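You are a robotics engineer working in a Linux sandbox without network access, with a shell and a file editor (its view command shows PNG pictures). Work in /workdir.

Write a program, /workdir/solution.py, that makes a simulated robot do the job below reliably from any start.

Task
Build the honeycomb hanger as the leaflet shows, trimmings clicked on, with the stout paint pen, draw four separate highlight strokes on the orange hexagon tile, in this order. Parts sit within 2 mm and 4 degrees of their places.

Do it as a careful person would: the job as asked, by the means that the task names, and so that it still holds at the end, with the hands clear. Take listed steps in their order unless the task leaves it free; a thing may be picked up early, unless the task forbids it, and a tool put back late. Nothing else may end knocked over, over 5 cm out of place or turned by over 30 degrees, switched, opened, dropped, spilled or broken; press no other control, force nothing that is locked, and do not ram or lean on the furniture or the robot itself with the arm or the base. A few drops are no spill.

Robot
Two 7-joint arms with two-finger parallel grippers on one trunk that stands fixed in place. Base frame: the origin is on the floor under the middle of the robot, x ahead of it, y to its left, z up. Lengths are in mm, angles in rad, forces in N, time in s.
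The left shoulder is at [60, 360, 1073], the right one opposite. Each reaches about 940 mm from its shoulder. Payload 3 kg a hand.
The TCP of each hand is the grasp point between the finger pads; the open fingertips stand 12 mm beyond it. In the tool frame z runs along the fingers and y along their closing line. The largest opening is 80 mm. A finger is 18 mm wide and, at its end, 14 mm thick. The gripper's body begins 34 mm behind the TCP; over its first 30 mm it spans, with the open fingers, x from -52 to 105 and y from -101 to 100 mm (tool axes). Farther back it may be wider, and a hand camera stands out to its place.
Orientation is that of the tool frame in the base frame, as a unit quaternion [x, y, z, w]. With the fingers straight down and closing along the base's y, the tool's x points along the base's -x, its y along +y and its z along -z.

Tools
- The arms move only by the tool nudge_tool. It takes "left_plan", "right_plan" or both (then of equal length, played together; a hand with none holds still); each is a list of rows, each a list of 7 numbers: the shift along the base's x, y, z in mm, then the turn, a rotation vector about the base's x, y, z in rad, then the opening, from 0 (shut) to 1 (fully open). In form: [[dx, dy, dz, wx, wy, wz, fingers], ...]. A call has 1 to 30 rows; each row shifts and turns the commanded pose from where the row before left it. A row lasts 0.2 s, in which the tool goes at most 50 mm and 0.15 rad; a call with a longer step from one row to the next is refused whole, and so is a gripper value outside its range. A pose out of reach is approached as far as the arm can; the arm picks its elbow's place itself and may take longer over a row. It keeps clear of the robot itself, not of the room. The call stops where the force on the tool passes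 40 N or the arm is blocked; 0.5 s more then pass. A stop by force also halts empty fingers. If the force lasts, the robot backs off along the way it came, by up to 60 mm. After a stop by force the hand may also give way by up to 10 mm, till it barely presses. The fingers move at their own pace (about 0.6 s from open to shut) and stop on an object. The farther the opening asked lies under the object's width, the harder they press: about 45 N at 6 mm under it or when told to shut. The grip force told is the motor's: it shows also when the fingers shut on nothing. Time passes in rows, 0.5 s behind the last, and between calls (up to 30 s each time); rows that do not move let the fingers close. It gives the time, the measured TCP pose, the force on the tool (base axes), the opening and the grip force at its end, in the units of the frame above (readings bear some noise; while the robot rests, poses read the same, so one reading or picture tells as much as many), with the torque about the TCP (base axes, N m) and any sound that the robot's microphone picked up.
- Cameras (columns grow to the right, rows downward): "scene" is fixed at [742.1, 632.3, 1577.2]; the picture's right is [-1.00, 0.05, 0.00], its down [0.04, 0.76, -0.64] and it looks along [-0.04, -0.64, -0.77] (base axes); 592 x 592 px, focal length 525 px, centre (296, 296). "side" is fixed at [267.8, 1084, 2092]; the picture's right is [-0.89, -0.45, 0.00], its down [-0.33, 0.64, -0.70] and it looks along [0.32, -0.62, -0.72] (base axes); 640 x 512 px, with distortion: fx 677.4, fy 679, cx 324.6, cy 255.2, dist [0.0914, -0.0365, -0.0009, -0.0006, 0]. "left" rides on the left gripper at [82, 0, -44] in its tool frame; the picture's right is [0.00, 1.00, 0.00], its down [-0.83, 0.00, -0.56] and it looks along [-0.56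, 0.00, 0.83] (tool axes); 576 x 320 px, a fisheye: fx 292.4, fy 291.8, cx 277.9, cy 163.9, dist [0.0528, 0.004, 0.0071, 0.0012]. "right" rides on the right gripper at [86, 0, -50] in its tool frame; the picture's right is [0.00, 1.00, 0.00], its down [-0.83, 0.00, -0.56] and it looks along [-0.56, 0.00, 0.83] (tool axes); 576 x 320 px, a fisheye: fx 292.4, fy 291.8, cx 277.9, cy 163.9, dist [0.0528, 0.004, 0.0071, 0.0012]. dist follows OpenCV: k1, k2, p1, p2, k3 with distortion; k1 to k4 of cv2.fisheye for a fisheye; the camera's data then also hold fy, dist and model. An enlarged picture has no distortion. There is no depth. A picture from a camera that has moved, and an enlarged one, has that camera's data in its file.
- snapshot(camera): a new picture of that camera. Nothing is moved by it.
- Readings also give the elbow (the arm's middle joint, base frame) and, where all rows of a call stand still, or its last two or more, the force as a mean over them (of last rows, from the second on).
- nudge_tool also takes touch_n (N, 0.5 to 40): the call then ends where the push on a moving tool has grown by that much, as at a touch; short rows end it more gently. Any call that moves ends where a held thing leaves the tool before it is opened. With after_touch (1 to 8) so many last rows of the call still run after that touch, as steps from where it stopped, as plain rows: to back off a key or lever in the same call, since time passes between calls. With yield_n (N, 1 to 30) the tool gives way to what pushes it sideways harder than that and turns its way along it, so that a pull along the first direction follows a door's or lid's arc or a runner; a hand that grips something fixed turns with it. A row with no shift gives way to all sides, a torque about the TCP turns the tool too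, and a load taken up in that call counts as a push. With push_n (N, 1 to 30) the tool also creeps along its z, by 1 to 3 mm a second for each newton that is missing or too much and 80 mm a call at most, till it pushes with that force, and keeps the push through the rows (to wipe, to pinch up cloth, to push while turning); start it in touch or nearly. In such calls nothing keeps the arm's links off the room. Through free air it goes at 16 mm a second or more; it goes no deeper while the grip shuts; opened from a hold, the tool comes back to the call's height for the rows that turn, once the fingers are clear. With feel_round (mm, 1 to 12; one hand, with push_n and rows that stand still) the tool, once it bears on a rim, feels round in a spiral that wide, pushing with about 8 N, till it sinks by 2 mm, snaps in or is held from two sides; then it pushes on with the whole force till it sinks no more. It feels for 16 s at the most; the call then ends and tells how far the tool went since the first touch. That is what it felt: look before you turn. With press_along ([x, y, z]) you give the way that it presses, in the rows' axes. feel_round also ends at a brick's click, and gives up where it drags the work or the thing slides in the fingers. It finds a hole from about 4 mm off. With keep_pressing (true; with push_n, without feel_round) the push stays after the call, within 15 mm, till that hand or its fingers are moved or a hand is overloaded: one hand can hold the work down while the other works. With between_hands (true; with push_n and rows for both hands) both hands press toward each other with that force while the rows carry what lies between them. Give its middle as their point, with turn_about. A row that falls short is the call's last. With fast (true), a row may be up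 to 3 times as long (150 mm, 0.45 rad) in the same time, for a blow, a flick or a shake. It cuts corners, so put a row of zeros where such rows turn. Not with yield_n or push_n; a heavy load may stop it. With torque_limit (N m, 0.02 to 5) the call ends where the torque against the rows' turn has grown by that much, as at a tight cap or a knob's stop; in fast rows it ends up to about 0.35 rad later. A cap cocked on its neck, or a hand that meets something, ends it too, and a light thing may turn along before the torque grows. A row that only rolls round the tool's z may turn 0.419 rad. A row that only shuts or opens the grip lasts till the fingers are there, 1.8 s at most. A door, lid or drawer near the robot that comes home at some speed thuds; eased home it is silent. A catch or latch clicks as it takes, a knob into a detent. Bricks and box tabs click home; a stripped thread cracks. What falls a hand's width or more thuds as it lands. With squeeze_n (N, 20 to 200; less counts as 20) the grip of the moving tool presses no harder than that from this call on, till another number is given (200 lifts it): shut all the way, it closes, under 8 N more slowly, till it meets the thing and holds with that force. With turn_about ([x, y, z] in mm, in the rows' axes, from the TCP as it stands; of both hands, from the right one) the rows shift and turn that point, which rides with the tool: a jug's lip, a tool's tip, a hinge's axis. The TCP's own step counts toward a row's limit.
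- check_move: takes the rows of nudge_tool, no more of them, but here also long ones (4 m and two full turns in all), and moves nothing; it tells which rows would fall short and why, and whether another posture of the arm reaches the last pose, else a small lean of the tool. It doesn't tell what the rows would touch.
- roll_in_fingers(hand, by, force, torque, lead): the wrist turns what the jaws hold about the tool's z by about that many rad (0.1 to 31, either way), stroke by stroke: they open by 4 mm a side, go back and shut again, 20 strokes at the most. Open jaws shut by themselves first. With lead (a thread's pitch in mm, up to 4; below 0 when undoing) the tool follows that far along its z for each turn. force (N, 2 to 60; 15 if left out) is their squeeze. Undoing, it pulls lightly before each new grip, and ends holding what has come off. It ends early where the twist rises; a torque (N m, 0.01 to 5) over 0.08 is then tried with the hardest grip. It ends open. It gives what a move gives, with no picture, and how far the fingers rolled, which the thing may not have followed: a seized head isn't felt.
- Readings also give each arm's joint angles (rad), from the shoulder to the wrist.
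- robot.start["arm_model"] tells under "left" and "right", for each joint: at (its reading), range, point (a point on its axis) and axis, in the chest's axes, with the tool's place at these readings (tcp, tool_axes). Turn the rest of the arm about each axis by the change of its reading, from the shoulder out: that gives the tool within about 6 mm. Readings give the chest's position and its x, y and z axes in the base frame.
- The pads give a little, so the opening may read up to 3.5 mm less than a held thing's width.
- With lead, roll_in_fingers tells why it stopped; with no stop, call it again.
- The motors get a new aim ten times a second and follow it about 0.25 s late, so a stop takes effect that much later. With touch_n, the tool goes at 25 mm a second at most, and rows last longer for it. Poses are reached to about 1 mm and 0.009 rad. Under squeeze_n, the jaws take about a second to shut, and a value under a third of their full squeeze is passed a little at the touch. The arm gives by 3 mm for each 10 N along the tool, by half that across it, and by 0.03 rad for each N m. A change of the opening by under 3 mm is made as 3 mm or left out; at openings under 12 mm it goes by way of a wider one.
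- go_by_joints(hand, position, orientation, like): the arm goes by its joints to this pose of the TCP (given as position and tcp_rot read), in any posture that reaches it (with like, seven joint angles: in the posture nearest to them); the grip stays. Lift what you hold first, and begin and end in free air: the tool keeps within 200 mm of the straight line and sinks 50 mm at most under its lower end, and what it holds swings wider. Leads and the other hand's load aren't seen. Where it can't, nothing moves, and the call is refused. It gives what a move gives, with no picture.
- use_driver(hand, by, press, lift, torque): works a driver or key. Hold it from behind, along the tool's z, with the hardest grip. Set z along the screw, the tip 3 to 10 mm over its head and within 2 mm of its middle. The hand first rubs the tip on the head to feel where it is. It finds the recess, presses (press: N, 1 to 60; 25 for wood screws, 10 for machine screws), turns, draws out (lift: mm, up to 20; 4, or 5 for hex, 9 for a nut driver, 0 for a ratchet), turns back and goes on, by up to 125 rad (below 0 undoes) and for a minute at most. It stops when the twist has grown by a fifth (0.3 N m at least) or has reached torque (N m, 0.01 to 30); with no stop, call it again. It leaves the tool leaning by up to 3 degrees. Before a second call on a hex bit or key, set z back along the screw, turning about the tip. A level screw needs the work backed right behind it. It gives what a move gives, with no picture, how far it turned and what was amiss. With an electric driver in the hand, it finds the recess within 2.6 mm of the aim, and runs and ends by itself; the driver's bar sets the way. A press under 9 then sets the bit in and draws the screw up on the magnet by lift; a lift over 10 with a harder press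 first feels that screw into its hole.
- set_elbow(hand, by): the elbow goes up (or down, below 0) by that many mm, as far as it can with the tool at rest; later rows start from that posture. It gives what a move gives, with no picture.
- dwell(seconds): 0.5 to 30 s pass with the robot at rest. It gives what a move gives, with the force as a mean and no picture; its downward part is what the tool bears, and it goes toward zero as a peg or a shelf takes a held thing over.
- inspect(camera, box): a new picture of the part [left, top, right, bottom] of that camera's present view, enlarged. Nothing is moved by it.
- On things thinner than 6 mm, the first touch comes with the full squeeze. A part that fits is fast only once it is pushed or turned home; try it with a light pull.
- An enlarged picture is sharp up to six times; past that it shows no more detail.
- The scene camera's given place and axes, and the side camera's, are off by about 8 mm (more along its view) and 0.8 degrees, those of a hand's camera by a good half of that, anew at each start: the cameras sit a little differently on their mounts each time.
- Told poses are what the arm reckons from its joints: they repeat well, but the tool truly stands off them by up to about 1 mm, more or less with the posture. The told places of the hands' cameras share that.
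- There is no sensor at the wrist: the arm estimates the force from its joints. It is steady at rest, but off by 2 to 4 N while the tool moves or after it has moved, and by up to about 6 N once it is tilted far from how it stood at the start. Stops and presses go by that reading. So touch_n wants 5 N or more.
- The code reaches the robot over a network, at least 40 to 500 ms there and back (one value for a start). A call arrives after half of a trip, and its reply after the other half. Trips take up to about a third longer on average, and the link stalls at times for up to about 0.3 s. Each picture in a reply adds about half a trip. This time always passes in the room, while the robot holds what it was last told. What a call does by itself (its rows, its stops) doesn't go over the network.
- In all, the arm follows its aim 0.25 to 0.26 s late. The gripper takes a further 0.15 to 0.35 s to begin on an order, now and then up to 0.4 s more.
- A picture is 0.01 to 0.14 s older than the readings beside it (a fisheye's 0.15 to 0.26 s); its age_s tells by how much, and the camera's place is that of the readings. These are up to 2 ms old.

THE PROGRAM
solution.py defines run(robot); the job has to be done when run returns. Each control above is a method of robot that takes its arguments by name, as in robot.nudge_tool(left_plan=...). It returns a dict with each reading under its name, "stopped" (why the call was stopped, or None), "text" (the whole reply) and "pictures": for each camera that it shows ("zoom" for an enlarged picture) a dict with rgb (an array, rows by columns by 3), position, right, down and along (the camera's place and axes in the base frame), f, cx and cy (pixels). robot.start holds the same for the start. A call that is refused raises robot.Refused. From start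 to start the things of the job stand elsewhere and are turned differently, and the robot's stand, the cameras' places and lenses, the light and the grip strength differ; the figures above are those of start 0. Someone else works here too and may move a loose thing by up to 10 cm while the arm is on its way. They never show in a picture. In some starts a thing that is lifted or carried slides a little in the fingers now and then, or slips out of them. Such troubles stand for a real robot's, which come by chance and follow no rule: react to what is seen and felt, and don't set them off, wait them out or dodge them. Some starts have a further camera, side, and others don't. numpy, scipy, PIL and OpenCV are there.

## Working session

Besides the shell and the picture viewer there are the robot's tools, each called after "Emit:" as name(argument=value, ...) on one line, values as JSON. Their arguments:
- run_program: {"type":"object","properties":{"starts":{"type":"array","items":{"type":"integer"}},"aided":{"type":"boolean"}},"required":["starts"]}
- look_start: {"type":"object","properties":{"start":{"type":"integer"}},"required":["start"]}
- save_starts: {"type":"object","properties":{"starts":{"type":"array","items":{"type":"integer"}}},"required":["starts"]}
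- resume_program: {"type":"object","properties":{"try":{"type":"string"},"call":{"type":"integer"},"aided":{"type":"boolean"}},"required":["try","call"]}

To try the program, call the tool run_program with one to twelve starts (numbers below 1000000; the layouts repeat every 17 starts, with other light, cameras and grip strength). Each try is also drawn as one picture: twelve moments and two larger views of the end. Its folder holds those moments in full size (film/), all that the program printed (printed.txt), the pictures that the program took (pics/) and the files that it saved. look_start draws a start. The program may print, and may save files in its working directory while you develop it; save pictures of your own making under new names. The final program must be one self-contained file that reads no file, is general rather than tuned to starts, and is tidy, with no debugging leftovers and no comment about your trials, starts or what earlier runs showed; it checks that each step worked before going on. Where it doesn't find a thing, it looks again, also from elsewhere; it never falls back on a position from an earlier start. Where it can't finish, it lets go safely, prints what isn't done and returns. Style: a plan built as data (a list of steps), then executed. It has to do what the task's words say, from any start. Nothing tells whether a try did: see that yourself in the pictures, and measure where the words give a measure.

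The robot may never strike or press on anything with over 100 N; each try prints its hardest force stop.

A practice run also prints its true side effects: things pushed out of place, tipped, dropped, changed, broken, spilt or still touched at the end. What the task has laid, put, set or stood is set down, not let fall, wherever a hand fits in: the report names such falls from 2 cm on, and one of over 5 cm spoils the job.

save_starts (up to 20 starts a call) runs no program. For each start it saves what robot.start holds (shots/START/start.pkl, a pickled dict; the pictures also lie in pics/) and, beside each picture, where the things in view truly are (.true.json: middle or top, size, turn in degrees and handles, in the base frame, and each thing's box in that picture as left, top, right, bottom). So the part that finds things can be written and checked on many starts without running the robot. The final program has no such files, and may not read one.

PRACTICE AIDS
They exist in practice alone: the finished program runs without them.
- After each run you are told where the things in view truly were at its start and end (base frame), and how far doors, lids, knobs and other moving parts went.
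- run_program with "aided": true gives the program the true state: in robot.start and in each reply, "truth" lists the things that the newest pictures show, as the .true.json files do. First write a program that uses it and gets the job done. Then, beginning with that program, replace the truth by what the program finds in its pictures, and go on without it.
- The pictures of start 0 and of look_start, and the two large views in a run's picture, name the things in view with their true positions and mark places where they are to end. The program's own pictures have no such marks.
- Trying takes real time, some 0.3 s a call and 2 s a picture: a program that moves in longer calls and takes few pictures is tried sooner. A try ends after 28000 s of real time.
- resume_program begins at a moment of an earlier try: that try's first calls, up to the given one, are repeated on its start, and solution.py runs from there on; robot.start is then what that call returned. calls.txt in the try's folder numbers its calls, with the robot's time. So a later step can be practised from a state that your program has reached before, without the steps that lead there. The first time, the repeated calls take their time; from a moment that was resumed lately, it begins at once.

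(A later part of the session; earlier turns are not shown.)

```bash
cd /workdir; cat dev/build.sh; cat dev/drops.txt; wc -l dev/p*.py dev/dbg.py; ls runs | tail -20
```

```text
#!/bin/bash
# usage: build.sh [extra files]
cd /workdir; cat dev/p[0-9]*_*.py "$@" | sed "s/@DROPS@/$(cat dev/drops.txt)/" > solution.py; python3 -c "import time;t=time.time();import solution;print('built',time.time()-t)"
2 scramble
   140 dev/p1_geom.py
   263 dev/p2_things.py
   132 dev/p3_vision.py
   161 dev/p3b_chart.py
   216 dev/p4_hand.py
   467 dev/p5_bench.py
   233 dev/p6_scout.py
   553 dev/p7_job.py
   191 dev/dbg.py
  2356 total
045_start2010
045_start2011
046_start2003
047_start3000
047_start3001
047_start3002
047_start3003
047_start3004
047_start3005
048_start3006
048_start3007
048_start3008
048_start3009
048_start3010
048_start3011
048_start3012
048_start3013
048_start3014
048_start3015
048_start3016
```

```bash
cd /workdir; cat dev/p4_hand.py
```

```text
# --------------------------------------------------------------------------- the hands

FINGERS_DOWN = np.diag([-1.0, 1, -1, 1])
MOST_ROWS = 30
USUAL_POSTURE = [0.0, 0.1, 0.0, 1.95, 0.0, 1.1, 0.0]    # joint angles with the elbow up and the fingers down


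def tool_pose(stance):
    """A stance is (x, y, z, heading, tilt): the hand's camera faces along the heading, the fingers
    close across it, and a positive tilt points them that way."""
    return pose(*stance[:4]) @ twist([0, 0, 0, 0, -stance[4], 0]) @ FINGERS_DOWN


def stance_of(T):
    heading = np.arctan2(-T[0, 1], T[1, 1])
    return np.r_[T[:3, 3], heading, np.arctan2(T[:2, 2] @ unit(heading), -T[2, 2])]


def raised(stance, by):
    return stance + [0, 0, by, 0, 0]


def at_height(stance, z):
    return np.r_[stance[:2], z, stance[3:]]


def between(stances, step, turn):
    """The way through these stances in steps of that length and turn at the most."""
    for start, goal in zip(stances, stances[1:]):
        count = int(max(norm(goal[:3] - start[:3]) / step, norm(goal[3:] - start[3:]) / turn)) + 1
        yield from start + np.outer(np.arange(1, count + 1) / count, goal - start)


def finger_shape(gap):
    """What the hand hides from its own camera."""
    pad = box([-9.5, 9.5], [gap / 2 - 1, gap / 2 + 14], [-10, 12])
    root = np.vstack([box([-10, 10], [gap / 2 + 3, gap / 2 + 16], [-8]),
                      box([-12, 12], [gap / 2, gap / 2 + 28], [-36])])
    body = box([-32, 32], [-101, 101], [-34, -100])
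    return Shape(hiders=[part * [1, side, 1] for part in (pad, root) for side in (1, -1)] + [body])


def pad_edges(gap):
    """The edges of the dark finger pads that the hand's camera sees."""
    edges = np.array([[(7.1, 2, 10.8), (7.1, 9, 10.8)], [(8.6, 9.5, 9.8), (8.8, 9.5, -4.5)],
                      [(9, 8.1, -6), (-7, 8.1, -6)], [(-8.2, 7, -5.9), (-8.2, 2, -5.9)]]) + [0, gap / 2, 0]
    return np.vstack([edges, edges * [1, -1, 1]])


@functools.lru_cache
def hand_balls(gap):
    """Balls (x, y, z, radius) that fill the hand with some room to spare, in the tool's axes."""
    finger = np.vstack([box([-9, 0, 9], [0, 7, 14], [FINGERTIP]), box([-9, 9], [17], [-6]),
                        box([-12, 12], [28], [-33])]) + [0, gap / 2, 0]
    underside = np.vstack([box([-22, 0, 22], np.linspace(-91, 91, 10), [-47]), box([-42], [-20, 0, 20], [-47]),
                           box([45, 70, 95], [-14, 14], [-47])])
    sized = [(finger, 0), (finger * [1, -1, 1], 0), (underside, 16), (box([0], [-66, 66], [-80]), 42),
             (box([0, 80], [0], [-85]), 42), (box([0], [0], [-130, -180, -230]), 62)]
    return np.vstack([np.c_[points, np.full(len(points), radius)] for points, radius in sized])


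def camera_pose(picture):
    T = np.eye(4)
    T[:3, :3] = Rotation.from_matrix(np.c_[picture["right"], picture["down"], picture["along"]]).as_matrix()
    T[:3, 3] = picture["position"]
    return T


class Hand:
    """One arm with its gripper and camera.  It keeps track of the pose that it was last told."""

    def __init__(self, robot, side):
        self.robot, self.side = robot, side
        self.sign = 1 if side == "left" else -1
        start = robot.start
        first_joint = start["arm_model"][side]["point"][0]
        self.shoulder = np.add(start["chest position"], first_joint @ np.array(start["chest axes"]))
        self.clicks = 0
        self.read(start)
        self.aim = self.tool
        self.stance = self.wound(stance_of(self.tool))
        self.opening = min(1.0, self.gap / FULL_GAP + 0.01)
        self.lens = start["pictures"][side]
        self.mount = inv(self.tool) @ camera_pose(self.lens)
        self.correction, self.calibrated = np.eye(4), False
        self.settled = True

    def read(self, reply):
        self.tool = np.eye(4)
        self.tool[:3, :3] = Rotation.from_quat(reply[self.side + "_tcp_rot"]).as_matrix()
        self.tool[:3, 3] = reply[self.side + "_position"]
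        self.gap = reply[self.side + "_finger_gap"]
        self.joints = np.array(reply[self.side + "_joint angles"])
        self.stopped, self.time = reply["stopped"], reply["t"]
        self.clicks += any(sound in str(reply.get("heard")) for sound in ("snap", "click"))

    def slipped(self):
        """Whether the last call ended because the load left the fingers."""
        return "left the tool" in str(self.stopped)

    # ----- reach

    def bearing(self, point):
        return np.arctan2(point[1] - self.shoulder[1], point[0] - self.shoulder[0])

    def wrist_turn(self, stance):
        """How far the last joint stands from the middle of its range."""
        return wrap(stance[3] - self.bearing(stance) + self.sign * 45 * DEG)

    def wound(self, stance):
        """The same stance, its heading counted the way the wrist can turn."""
        return np.r_[stance[:3], self.bearing(stance) - self.sign * 45 * DEG + self.wrist_turn(stance), stance[4]]

    def wrist(self, stance):
        """Where the forearm ends."""
        axis = np.r_[np.sin(stance[4]) * unit(stance[3]), -np.cos(stance[4])]
        knuckle = stance[:3] - 207 * axis
        inward = np.cross(axis, np.cross(self.shoulder - knuckle, axis))
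        return knuckle + 88 * inward / norm(inward)

    def strain(self, stance):
        """How near a stance comes to the straight arm or to the end of the wrist's turn, which are at 1."""
        return max((norm(self.wrist(stance) - self.shoulder) - 519) / 200, abs(self.wrist_turn(stance)) / (158 * DEG))

    def twisted(self):
        """Whether the shoulder or the wrist has swung round into a posture in which the arm reaches less."""
        return abs(self.joints[[0, 2, 4]]).max() > 100 * DEG

    def balls(self, stance, gap):
        """The hand and the forearm as (x, y, lowest z, radius)."""
        balls, wrist = hand_balls(gap), self.wrist(stance)
        forearm = wrist + np.outer(np.linspace(0, 0.35, 6), self.shoulder - wrist)
        balls = np.vstack([np.c_[apply(tool_pose(stance), balls[:, :3]), balls[:, 3]], np.c_[forearm, np.full(6, 65)]])
        balls[:, 2] -= balls[:, 3]
        return balls

    # ----- moving

    def play(self, rows, **how):
        self.read(self.robot.nudge_tool(**{self.side + "_plan": rows}, **how))

    def move(self, *stances, gap=None, step=40.0, rest=0, **how):
        """Goes through the stances.  Tells whether it got to the last one without a stop."""
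        way = [self.stance, *map(self.wound, stances)]
        if gap is not None:
            self.opening = float(np.clip(gap / FULL_GAP, 0, 1))
        poses = [self.aim] + [tool_pose(stance) for stance in between(way, step, 0.13)]
        rows = [[*(T[:3, 3] - last[:3, 3]), *Rotation.from_matrix((T @ inv(last))[:3, :3]).as_rotvec(), self.opening]
                for last, T in zip(poses, poses[1:] + rest * poses[-1:])]
        for k in range(0, len(rows), MOST_ROWS):
            self.play(np.array(rows[k:k + MOST_ROWS]).tolist(), **how)
            if self.stopped:
                break
        self.settled = rest >= 3 and not self.stopped
        self.stance, self.aim = way[-1], poses[-1]
        miss = inv(self.aim) @ self.tool
        on_course = norm(miss[:3, 3]) < 3 and np.trace(miss) > 4 - 0.025 ** 2
        if self.stopped or "touch_n" not in how and (rest or not on_course):
            self.aim, self.stance = self.tool, self.wound(stance_of(self.tool))
        return on_course and not self.stopped

    def swing(self, stance):
        """Goes to a stance by the joints, into the usual posture.  Tells whether the arm could."""
        orientation = Rotation.from_matrix(tool_pose(stance)[:3, :3]).as_quat().tolist()
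        try:
            self.read(self.robot.go_by_joints(hand=self.side, position=stance[:3].tolist(), orientation=orientation,
                                              like=USUAL_POSTURE))
        except self.robot.Refused:
            return False
        self.aim, self.stance, self.settled = self.tool, self.wound(stance_of(self.tool)), False
        return not self.stopped

    def rest(self, rows=3, **how):
        self.play(rows * [[0, 0, 0, 0, 0, 0, self.opening]], **how)
        self.settled = True

    def settle_grip(self):
        """Waits till the fingers have stopped moving."""
        for _ in range(6):
            before = self.gap
            self.rest()
            if abs(self.gap - before) < 0.25:
                break

    def grip(self, gap, **how):
        self.opening = float(np.clip(gap / FULL_GAP, 0, 1))
        self.rest(5, **how)

    # ----- looking

    def camera(self):
        return self.tool @ self.mount @ self.correction

    def fisheye_pixels(self, points):
        q = apply(inv(self.camera()), points)
        angle = np.arctan2(norm(q[:, :2]), q[:, 2])
        bent = angle * (1 + sum(k * angle ** (2 * n + 2) for n, k in enumerate(self.lens["dist"])))
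        centre = [self.lens["cx"], self.lens["cy"]]
        return centre + self.lens["f"] * q[:, :2] * (bent / (norm(q[:, :2]) + 1e-9))[:, None]

    def look(self, points=None):
        """A picture that just holds these points, or a wide one."""
        if not self.settled:
            self.rest()
        size = np.array(self.lens["rgb"].shape[1::-1])
        middle, half = size / 2, np.array([200.0, 160.0])
        if points is not None:
            at = self.fisheye_pixels(np.asarray(points))
            middle = np.clip((at.min(0) + at.max(0)) / 2, 20, size - 20)
            half = np.clip(abs(at - middle).max(), 40, 200) * np.ones(2)
            half[1] = min(half[1], middle[1], size[1] - middle[1])
        corners = np.r_[np.maximum(middle - half, 0), np.minimum(middle + half, size)]
        picture = self.robot.inspect(camera=self.side, box=[int(c) for c in corners])["pictures"]["zoom"]
        return View(picture, self.tool, self.camera(), [(finger_shape(self.gap), self.tool)])
```

```bash
cd /workdir; cat dev/p6_scout.py
```

```text
# --------------------------------------------------------------------------- getting about and finding things

TABLE_GUESS = 740.0
HOVER, TRAVEL, OVERVIEW = 65.0, 175.0, 350.0    # heights above a grip, and two above the table
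CONVINCING = 0.6                                # the share of a thing's edges that a sighting needs
PATIENCE = 5000.0                               # the robot's time in s after which nothing is searched for any more
# Places (x, y, heading) from which the left hand views the table; the right hand's are mirrored.
LOOKOUTS = [(620, 150, 0), (620, 430, 0)]
MORE_LOOKOUTS = [(560, 290, 0), (700, 420, -50), (700, 60, 40), (720, 260, 0), (640, 60, -60), (640, 400, 50)]


class Scout:
    """Moves the empty hands about, and keeps the bench up to date with what their cameras see."""

    def __init__(self, robot):
        self.robot = robot
        self.hands = [Hand(robot, side) for side in ("left", "right")]
        self.bench = Bench(TABLE_GUESS)
        self.planner = Planner(self.hands, self.bench)
        self.load = None
        self.lost = set()       # the things that have to be found again
        self.last_seen = {}     # where each of those was thought to be
        self.fallen = set()     # the things that may have tipped over
        self.table_tones = {}   # for each hand, the table's colour in its camera

    # ----- getting about

    def follow(self, hand, *stances, **how):
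        """Goes through the stances; a miss in free air is made up for once."""
        if not hand.move(*stances, **how) and not hand.stopped:
            hand.move(stances[-1], **how)
        if hand.slipped():
            raise Trouble(f"the {hand.side} hand lost its hold")
        miss = hand.wound(stance_of(hand.tool)) - hand.wound(stances[-1])
        if hand.stopped or norm(miss[:3]) > 5 or norm(wrap(miss[3:])) > 2.5 * DEG:
            self.bench.shunned.append(hand.wound(stances[-1]))
            raise Trouble(f"the {hand.side} hand did not get there ({hand.stopped or 'out of reach'})")

    def way(self, hand, goal, gap):
        """Stances that lead an empty hand to the goal over the tops of all things."""
        top = self.bench.height + TRAVEL
        if self.bench.leaflet is None:
            return [at_height(hand.stance, max(top, hand.stance[2])), goal]
        return self.planner.route(hand, hand.stance, goal, [top, top + 80], gap)

    def park(self, hand):
        spot = np.array([450, hand.sign * 400, self.bench.height + 310, 0, 0])
        if norm(hand.stance[:3] - spot[:3]) > 20:
            self.untwist(hand)
            self.follow(hand, *self.way(hand, spot, hand.gap))

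    def untwist(self, hand):
        """Brings an empty arm out of an odd posture, high above the table."""
        if hand.twisted() and not self.load:
            high = self.bench.height + OVERVIEW
            hand.move(at_height(hand.stance, high), step=20)
            for x, y in itertools.product((620, 700), (300, 180, 400)):
                if hand.swing(np.array([x, hand.sign * y, high, 0, 0])):
                    return

    def travel(self, hand, goal, gap):
        """Brings a hand to the goal, with the other one out of its way."""
        for other in self.hands:
            if other is not hand:
                self.park(other)
        self.untwist(hand)
        way = self.way(hand, goal, max(gap, hand.gap))
        if norm(way[0][:3] - hand.stance[:3]) > 1:
            self.follow(hand, way[0])
        self.follow(hand, *way[1:], gap=None if self.load else gap, rest=3)

    # ----- seeing

    def calibrate(self, hand):
        """Finds how the camera truly sits on the hand from where it sees the open fingers."""
        view = hand.look(apply(hand.tool, box([-15, 15], [-65, 65], [-20, 20])))
        view.hiders = []
        pads = Shape(lines=apply(inv(hand.mount), pad_edges(hand.gap)), step=0.5)
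        found = Sighting(view.camera)
        for shift, turn in ((14, 0.001), (3, 0.005)):
            found = locate(view, pads, [found.pose], np.repeat([8, turn], 3), (shift,) * 3)
        if found.quality < CONVINCING:
            raise Trouble(f"the {hand.side} camera does not show the fingers")
        hand.correction = inv(found.pose) @ view.camera
        hand.calibrated = True

    def picture(self, hand, name, guess, shift, turn=0.0):
        """A picture that holds a thing within that shift and turn of a guess."""
        kind = KINDS[name]
        hull = apply(guess, kind.hull if turn < 0.6 else lathe([(kind.radius, 0), (kind.radius, kind.height)]))
        return hand.look(np.vstack([hull + step for step in box([-shift, shift], [-shift, shift], [0])]))

    def fit(self, hand, name, guess, shift, turn, doubt=(1.5, 0.012), view=None):
        """Looks for a thing within that shift and turn of a guess; doubt is that of its height and of its lean."""
        kind = KINDS[name]
        turn = min(turn, kind.period / 2)
        view = view or self.picture(hand, name, guess, shift, turn)
        near = {**self.bench.at, **({self.load.name: self.load.pose()} if self.load else {})}
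        others = [(KINDS[other].shape, T) for other, T in near.items()
                  if other != name and norm(T[:2, 3] - guess[:2, 3]) < 220]
        doubts = np.array([shift, shift, doubt[0], doubt[1], doubt[1], 0.1 if kind.period else 0.001])
        shape = self.load.shape() if self.load and self.load.name == name else kind.shape
        if name == "frame" and name not in self.bench.at:
            shape = frame_shape(frozenset(self.bench.mounted))
        return locate(view, shape, [guess], doubts, (shift, shift, doubt[0] * (doubt[0] > 2)), turn, others)

    def note(self, name, found, least=CONVINCING):
        """Takes a sighting as the thing's pose if it is good enough, and tells whether it is."""
        upright = lean_of(found.pose) < 5 * DEG
        if found.quality < least or not (upright or KINDS[name].tumbles):
            return False
        self.bench.put(name, levelled(found.pose) if upright and name != "pen" else found.pose)
        if name == "frame":
            self.bench.height = found.pose[2, 3]
        return True

    def ground(self, hand, name):
        """Slides a fallen thing along the line of sight onto the table, unless it may lie on others."""
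        T, kind = self.bench.at[name], KINDS[name]
        sight_line = kind.middle(T) - hand.camera()[:3, 3]
        above = kind.lowest(T) - self.bench.height
        beneath = self.bench.footprint(name) * [1, 1, 0, 1] + [0, 0, self.bench.height, 0]
        stands = abs(above) < 3 and not self.bench.askew(name)
        if not stands and (above < 0 or not self.bench.in_the_way(beneath, {name}, 0)):
            aside = above * sight_line[:2] / max(-sight_line[2], 0.8 * norm(sight_line[:2]))
            self.bench.put(name, pose(*aside, -above) @ T)

    def sight(self, hand, name, shift, turn, guess=None, view=None):
        """Notes where a thing is; tells whether it was seen near the guess."""
        guess = self.bench.at[name] if guess is None else guess
        doubt = (8, 0.15) if name in self.fallen else (1.5, 0.04 if name == "pen" else 0.012)
        seen = self.note(name, self.fit(hand, name, guess, shift, turn, doubt, view))
        if seen and name in self.fallen:
            self.ground(hand, name)
        return seen

    def sight_fallen(self, hand, name, point):
        """Looks for a thing in any attitude on the line of sight through a point."""
        kind, eye = KINDS[name], hand.camera()[:3, 3]
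        middle = point + (eye - point) * (self.bench.height + 13 - point[2]) / (eye[2] - point[2])
        shift = 20 + kind.height / 8
        view = hand.look(middle + ring(max(kind.radius, kind.height / 2) + shift, 0))
        guesses = [pose(*middle) @ attitude @ pose(z=-kind.height / 2) for attitude in kind.tumbles]
        doubt = np.array([15, 15, 15, 0.2, 0.2, 0.2 if kind.period else 0.001])
        others = [(KINDS[other].shape, T) for other, T in self.bench.at.items() if other in {"stand", "pen"} - {name}]
        best = Sighting(guesses[0])
        for choice in (guesses[:1], guesses):
            if best.quality < 0.82:
                found = locate(view, kind.shape, choice, doubt, (shift, shift, 0), kind.period / 2, others, tries=24)
                best = max(best, refine(view, kind.shape, found.pose, found.pose, doubt, others), key=BY_QUALITY)
        seen = tinted(view, self.table_tones[hand], name, best.pose) and self.note(name, best, 0.66)
        if seen:
            self.fallen.add(name)
            self.ground(hand, name)
        return seen

    def overlook(self, hand, lookout):
        """Charts the table from a lookout."""
        x, y, heading = lookout
        stance = np.array([x, hand.sign * y, self.bench.height + OVERVIEW, hand.sign * heading * DEG, 0])
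        self.travel(hand, stance, FULL_GAP)
        if not hand.calibrated:
            self.calibrate(hand)
        chart = Chart(hand.look(), self.bench.height)
        if self.bench.leaflet is not None:
            chart.blank_leaflet(*self.bench.leaflet)
        self.table_tones[hand] = chart.table_tone
        return chart

    def sight_stowed_pen(self, hand):
        """Looks for the pen in its stand."""
        seen = self.note("pen", self.fit(hand, "pen", self.bench.at["stand"] @ pose(z=PEN_FOOT), 8, 0, (1.5, 0.04)))
        if seen:
            self.fallen.discard("pen")
        return seen

    def sight_upright(self, hand, name, point):
        """Looks for a thing that stands near a point, turned any way, and with the stand for the pen in it."""
        shift = 12 + (0.45 if self.bench.mounted else 0.3) * KINDS[name].radius
        if not self.sight(hand, name, shift, np.pi, pose(*point)):
            return False
        pen_expected = name == "stand" and "pen" not in {*self.bench.at, *self.fallen} and not self.load
        if pen_expected and not self.sight_stowed_pen(hand):
            self.bench.forget(name)
        return name in self.bench.at

    def pick_out(self, hand, chart, names):
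        """Notes those of the named things that the chart shows by themselves and a closer look bears out."""
        for name in [name for name in MARKS if name in names]:
            point, score = chart.spot(name, self.bench.covered())
            if score > 0.4 and chart.view.shows(point + ring(0.7 * KINDS[name].radius, 0)).all():
                self.sight_upright(hand, name, point)

    def pick_out_stray(self, hand, chart, name, near):
        """Tries the places that show the colours of a thing which may have fallen or lie close to others."""
        if name == "pen" and "stand" in self.bench.at and self.sight_stowed_pen(hand):
            return
        sight = self.sight_fallen if KINDS[name].tumbles else self.sight_upright
        for point in chart.strays(name, self.bench.mounted if name == "frame" else (), self.bench.at, near):
            if sight(hand, name, point):
                return

    def survey(self):
        """Finds the table, the leaflet and all the things."""
        charts = []
        for hand, lookout in itertools.product(self.hands, LOOKOUTS):
            charts.append(self.overlook(hand, lookout))
            self.pick_out(hand, charts[-1], set(KINDS) - set(self.bench.at))
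        self.bench.lay_out(charts)
        self.search(set(KINDS) - {"pen"} - set(self.bench.at))

    def search(self, names, skip=0):
        """Looks from one place after another, the nearest first but for so many, till the named things are found."""
        names = set(names)
        self.lost |= names
        self.last_seen.update({name: KINDS[name].middle(self.bench.at[name]) for name in names & set(self.bench.at)})
        self.bench.forget(*(rider for name in names for rider in self.bench.group(name)))
        sides = [self.last_seen[name][1] for name in names & set(self.last_seen)]
        places = sorted(itertools.product([self.load.hand] if self.load else self.hands, LOOKOUTS + MORE_LOOKOUTS),
                        key=lambda place: 250 * (place[1] in MORE_LOOKOUTS)
                        + min((abs(y - place[0].sign * place[1][1]) for y in sides), default=0))
        for hand, lookout in places[skip:] + places[:skip]:
            if names <= set(self.bench.at) or hand.time > PATIENCE:
                break
            chart = self.overlook(hand, lookout)
            self.pick_out(hand, chart, names - set(self.bench.at) - self.fallen)
            for name in sorted(names - set(self.bench.at)):
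                self.pick_out_stray(hand, chart, name, self.last_seen.get(name, hand.tool[:3, 3]))
        self.lost -= names & set(self.bench.at)
        if names & self.lost:
            raise Trouble("not found: " + ", ".join(KINDS[name].title for name in sorted(names & self.lost)))
```

```bash
cd /workdir; sed -n 1,290p dev/p7_job.py
```

```text
# --------------------------------------------------------------------------- the work

LIFTS = (42.0, 62.0, 92.0, 150.0)   # heights above the table at which a load may be carried, the lowest first
# Where a hole is tried for its peg, along and across the line of sight; the camera judges distance least well.
PEG_SEARCH = [(0, 0), (0, 0), (1.3, 0), (-1.3, 0), (0, 1.2), (0, -1.2), (2.5, 0), (-2.5, 0)]
PRESSES = ((32, 1.0), (40, 1.0), (40, 2.5))     # the force and the step of each press on a trimming
# The strokes run along the orange tile's x; they lie at these y.
STROKES, STROKE_LENGTH = (4.0, -4.0, -12.0, -20.0), 25.0
NIB_DEPTHS = (1.6, 2.4, 3.2, 3.2)   # how far past its touch the pen is aimed; the arm's give turns that into a push


class Load:
    """A thing in a hand: its pose in the tool's axes, and the stance in which it was taken."""

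    def __init__(self, name, hold, T):
        self.name, self.hand, self.grip, self.origin = name, hold.hand, hold.grip, hold.hand.stance
        self.held = inv(self.hand.tool) @ T
        self.width = self.gap = self.hand.gap
        self.tries = 0          # how often the hand has tried to get rid of it

    def pose(self):
        return self.hand.tool @ self.held

    def shape(self):
        squeezed = self.name == "bow" and self.gap < 13
        return bow_shape(round(self.gap + 1, 1) / 16) if squeezed else KINDS[self.name].shape

    def gone(self):
        """Whether the fingers have closed on nothing."""
        if abs(self.hand.gap - self.gap) > 0.4 or self.hand.slipped():
            self.hand.settle_grip()
            self.gap = self.hand.gap
        return self.gap < min(0.5 * self.width, 6)

    def stance_at(self, point, stance):
        """A stance with this one's heading and tilt that brings the thing to the point."""
        return stance + np.r_[point - (tool_pose(stance) @ self.held)[:3, 3], 0, 0]

    def stance_for(self, T):
        """The stance that brings the thing to this pose, upright as far as the hand can make it."""
        return self.stance_at(T[:3, 3], self.hand.wound(stance_of(T @ inv(self.held))))


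class Job(Scout):
    """The actions that the plan is made of."""

    def __init__(self, robot):
        super().__init__(robot)
        self.placed = {}        # for each part, the hand and the stance that put it on its seat
        self.clicked = set()
        self.doubted = set()    # the tiles that a mishap may have dislodged
        self.begun = set()      # the strokes that the pen has started on
        self.stand_trail = []   # the places from which the pen's stand was shifted

    # ----- taking and shifting

    def find_again(self, hand, name):
        """Looks for a thing that is not where it was thought to be."""
        if not (name in self.fallen and self.sight_fallen(hand, name, KINDS[name].middle(self.bench.at[name]))):
            self.search({"stand" if name == "pen" and name not in self.fallen else name})

    def take(self, name, hold):
        """Grips a thing, looking at it on the way.  Tells whether it still lay as the hold was meant for."""
        hand, grip, stance = hold.hand, hold.grip, hold.stance
        askew = self.bench.askew(name)
        self.travel(hand, raised(stance, HOVER), grip.gap())
        for height, shift in ((HOVER, 14), (0, 5)):
            if not self.sight(hand, name, shift, 0.25):
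                if askew and not height:
                    break
                self.find_again(hand, name)
                return False
            T = self.bench.at[name]
            stance = hand.wound(grip.stance(T))
            stance[2] += max(0, self.bench.height - 0.5 - KINDS[name].lowest(T))
            blockers = self.bench.in_the_way(hand.balls(stance, grip.gap()), self.bench.group(name), 0)
            unforeseen = blockers - hold.blockers or askew != self.bench.askew(name)
            if norm(stance[:2] - hold.stance[:2]) > 10 or height and unforeseen:
                return False
            if height:
                self.follow(hand, raised(stance, 30))
            if height or norm(stance[:2] - hand.tool[:2, 3]) > 1.5 or abs(stance[3] - hand.stance[3]) > 2 * DEG:
                arrived = hand.move(stance, step=4, rest=3, touch_n=10)
                if not arrived and norm(hand.tool[:3, 3] - stance[:3]) > (5 if askew else 2.5):
                    self.bench.shunned.append(stance)
                    raise Trouble(f"the fingers do not get down to the {KINDS[name].title}")
        hand.grip(0)
        loosely = grip.rough or askew or name == "bow"
        if not (6 < hand.gap < grip.gap() - 3 if loosely else -3.5 < hand.gap - grip.width < 2):
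            self.bench.shunned.append(stance)
            self.let_go(hand, grip.gap())
            raise Trouble(f"the fingers did not close on the {KINDS[name].title}")
        return True

    def let_go(self, hand, gap):
        hand.grip(gap)
        self.load = None
        self.follow(hand, raised(hand.stance, 10), raised(hand.stance, HOVER), step=15, rest=3)

    def shift(self, move):
        """Slides a thing over the table, or lifts it a little on the way, and sees where it ends."""
        name, hand, grip = move.name, move.hold.hand, move.hold.grip
        if not self.take(name, move.hold):
            return
        load, askew = Load(name, move.hold, self.bench.at[name]), self.bench.askew(name)
        goal = hand.wound(grip.landing(self.bench.at[name], move.goal))
        if not askew:
            goal[2] = load.origin[2]
        top = max(goal[2], load.origin[2]) + move.lift + 0.5
        if not hand.move(at_height(load.origin, top), at_height(goal, top), step=15):
            goal = at_height(hand.stance, goal[2])
        if move.lift and not load.gone():
            hand.move(raised(goal, -4), step=3, touch_n=8)
        elif not load.gone():
            hand.move(goal, step=4, rest=2)
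        if KINDS[name].tumbles and (grip.rough or load.gone()):
            self.fallen.add(name)
        T = load.pose()
        self.bench.put(name, T if askew else pose(*T[:2, 3], self.bench.height, yaw_of(T)))
        self.lost.add(name)
        self.let_go(hand, grip.gap())
        turn = np.pi if grip.rough or name == "stand" else 0.3
        if askew or load.gap < 6 or not self.sight(hand, name, 25 if grip.rough else 12, turn):
            self.find_again(hand, name)
        self.lost.discard(name)

    def push(self, name, hand, start, end):
        """Pushes a thing along with the shut fingertips, and sees where it ends."""
        expected = KINDS[name].middle(self.bench.at[name])
        self.travel(hand, raised(start, HOVER), FULL_GAP)
        if not self.sight(hand, name, 14, 0.25):
            return self.find_again(hand, name)
        if norm(KINDS[name].middle(self.bench.at[name]) - expected) > 4:
            return
        self.bench.shunned.append(start)
        self.fallen.add(name)
        self.follow(hand, raised(start, 25), gap=0, rest=5)
        if hand.move(start, step=3, touch_n=8):
            hand.move(end, step=3, touch_n=10)
        self.follow(hand, raised(hand.stance, HOVER), step=15, rest=3)
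        self.sight(hand, "frame", 14, 0.15)
        self.search({name})

    def make_way(self, move):
        """Pushes or shifts a thing, and remembers from where if it is the pen's stand."""
        if isinstance(move, Push):
            return self.push(*move)
        if move.name == "stand":
            self.stand_trail.append(self.bench.at["stand"])
        self.shift(move)

    def bring_frame(self):
        """Slides the frame to where the hands can work on it, first clearing its way."""
        for _ in range(10):
            move = self.planner.frame_move()
            if move is None:
                return
            self.make_way(move)
            if move.name == "frame" and norm(self.bench.at["frame"][:2, 3] - move.goal[:2, 3]) < 10:
                return
        raise Trouble("the frame could not be brought within reach")

    def fetch(self, name):
        """Takes a part so that it can be mounted, first shifting what it takes.  Gives the stance for placing it."""
        for _ in range(14):
            if not self.bench.askew(name) and not self.planner.placings(name):
                self.bring_frame()
            pair = self.planner.mounting(name)
            if pair is None:
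                move = self.planner.way_for(name)
                if move is None:
                    break
                self.make_way(move)
            elif self.take(name, pair[0]):
                self.take_up(name, pair[0])
                return pair[1].stance
        self.lost.add(name)
        raise Trouble(f"the {KINDS[name].title} could not be taken")

    def take_up(self, name, hold):
        self.load = Load(name, hold, self.bench.at[name])
        self.bench.forget(name)
        self.fallen.discard(name)
        self.measure_load()

    def check_load(self):
        if self.load.gone():
            raise Trouble(f"the {KINDS[self.load.name].title} slipped out of the fingers")

    def measure_load(self):
        """Finds how the load sits in the fingers, where it may have slid."""
        self.check_load()
        load = self.load
        view = self.picture(load.hand, load.name, load.pose(), 6)
        found = self.fit(load.hand, load.name, load.pose(), 4, 0.15, (0.7, 0.02), view)
        for slide in (0, 10, 20, 28) if load.name == "pen" else (0,):
            if found.quality < 0.78:
                loose = self.fit(load.hand, load.name, load.pose() @ pose(z=-slide), 8, 0.3, (8, 0.15), view)
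                found = max(found, loose, key=BY_QUALITY)
        if found.quality < CONVINCING:
            raise Trouble(f"the {KINDS[load.name].title} does not sit right in the fingers")
        load.held = inv(load.hand.tool) @ found.pose

    def carry(self, goal):
        """Brings the load to the goal, as low over the table as it can go."""
        load, hand = self.load, self.load.hand
        ground = hand.stance[2] - load.pose()[2, 3] + self.bench.height
        way = self.planner.route(hand, hand.stance, goal, ground + np.array(LIFTS), load.gap, (load.name, load.held))
        self.follow(hand, *way, step=20, rest=3)

    def approach(self, hand, stance):
        """Comes down on a stance in stages, each of which makes up for the miss of the one before."""
        for height, step in ((6, 2.5), (3, 1.5), (0, 1.5)):
            self.follow(hand, raised(stance, height), step=step, rest=2)

    def lower(self, hand, stance, force, step=1.2):
        """Goes down towards a stance till it meets that force.  Gives how far above the stance it stays."""
        deepest = raised(stance, -3 - 0.7 * force)
        hand.move(deepest, step=max(step, norm(deepest[:3] - hand.stance[:3]) / (MOST_ROWS - 1)), touch_n=force)
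        if self.load:
            self.check_load()
        return hand.tool[2, 3] - stance[2]

    # ----- mounting

    def doubt_tiles(self):
        """Notes that the tiles which no trimming holds yet have to be looked at again."""
        self.doubted |= {tile for tile, trimming in zip(POCKETS, PEGS)
                         if tile in self.bench.mounted and trimming not in self.bench.mounted}

    def sight_frame(self, hand, name):
        """Looks at the frame round a part's seat."""
        view = hand.look(apply(self.bench.seat(name), ring(75, 0)))
        if not (self.sight(hand, "frame", 5, 0.05, view=view) or self.sight(hand, "frame", 25, 0.3)):
            self.lost.add("frame")
            self.doubt_tiles()
            raise Trouble("the frame is not where it was")

    def line_up(self):
        """Looks at the load and the frame.  Gives the stance that puts the load on its seat."""
        load = self.load
        self.measure_load()
        self.sight_frame(load.hand, load.name)
        seat, period = self.bench.seat(load.name), KINDS[load.name].period
        turn = wrap(yaw_of(seat) - yaw_of(load.pose()), period) if period else 0
        return load.stance_for(pose(*seat[:3, 3], yaw_of(load.pose()) + turn))

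    def thread(self):
        """Slips the load over its peg and down to its seat.  Gives the stance of the seat."""
        load, hand = self.load, self.load.hand
        peg = PEG_TOP - SEATS[load.name][2, 3]
        for tried, offset in enumerate(PEG_SEARCH):
            goal = self.line_up()
            goal[:2] += apply(pose(yaw=goal[3]), [*offset, 0])[:2]
            self.approach(hand, raised(goal, peg + 2.5))
            if self.lower(hand, goal, 8) < (2.2 if load.name in POCKETS and not tried else 3.3):
                return goal
            self.follow(hand, at_height(hand.stance, goal[2] + peg + 11), step=5, rest=3)
        self.doubt_tiles()
        raise Trouble(f"the {KINDS[load.name].title} does not go onto its peg")

    def place(self, name):
        """Fetches a part and leaves it on its peg; a trimming is pushed as hard as the grip allows."""
        placing = self.fetch(name)
        hand, gap, clicks = self.load.hand, self.load.grip.gap(), self.load.hand.clicks
        self.carry(raised(placing, PEG_TOP + 9 - SEATS[name][2, 3]))
        goal = self.thread()
        if name in PEGS and hand.clicks == clicks:
            self.lower(hand, goal, 15, step=0.6)
        if name in PEGS and hand.clicks > clicks:
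            self.clicked.add(name)
        self.bench.fasten(name)
        self.placed[name] = (hand, goal)
        self.let_go(hand, gap)

    def seated(self, name, turn):
        """Looks, if need be from other sides too, whether a part sits on its seat and within that turn."""
        kind = KINDS[name]
        proud = 1.5 if name in PEGS and name not in self.clicked else 0
        other_sides = [(hold.hand, hold.stance) for hold in self.planner.placings(name)[:2]]
        for hand, stance in [self.placed[name]] + other_sides:
            self.hover(hand, stance)
            self.sight_frame(hand, name)
            seat = self.bench.seat(name) @ pose(z=proud)
            found = self.fit(hand, name, seat, 4, 0.15, (0.6, 0.03))
            miss = inv(seat) @ found.pose
            in_place = norm(miss[:2, 3]) < 2 and abs(miss[2, 3]) < 2.5 and lean_of(miss) < 4 * DEG
            in_line = not kind.period or abs(wrap(yaw_of(miss), kind.period)) < turn
```

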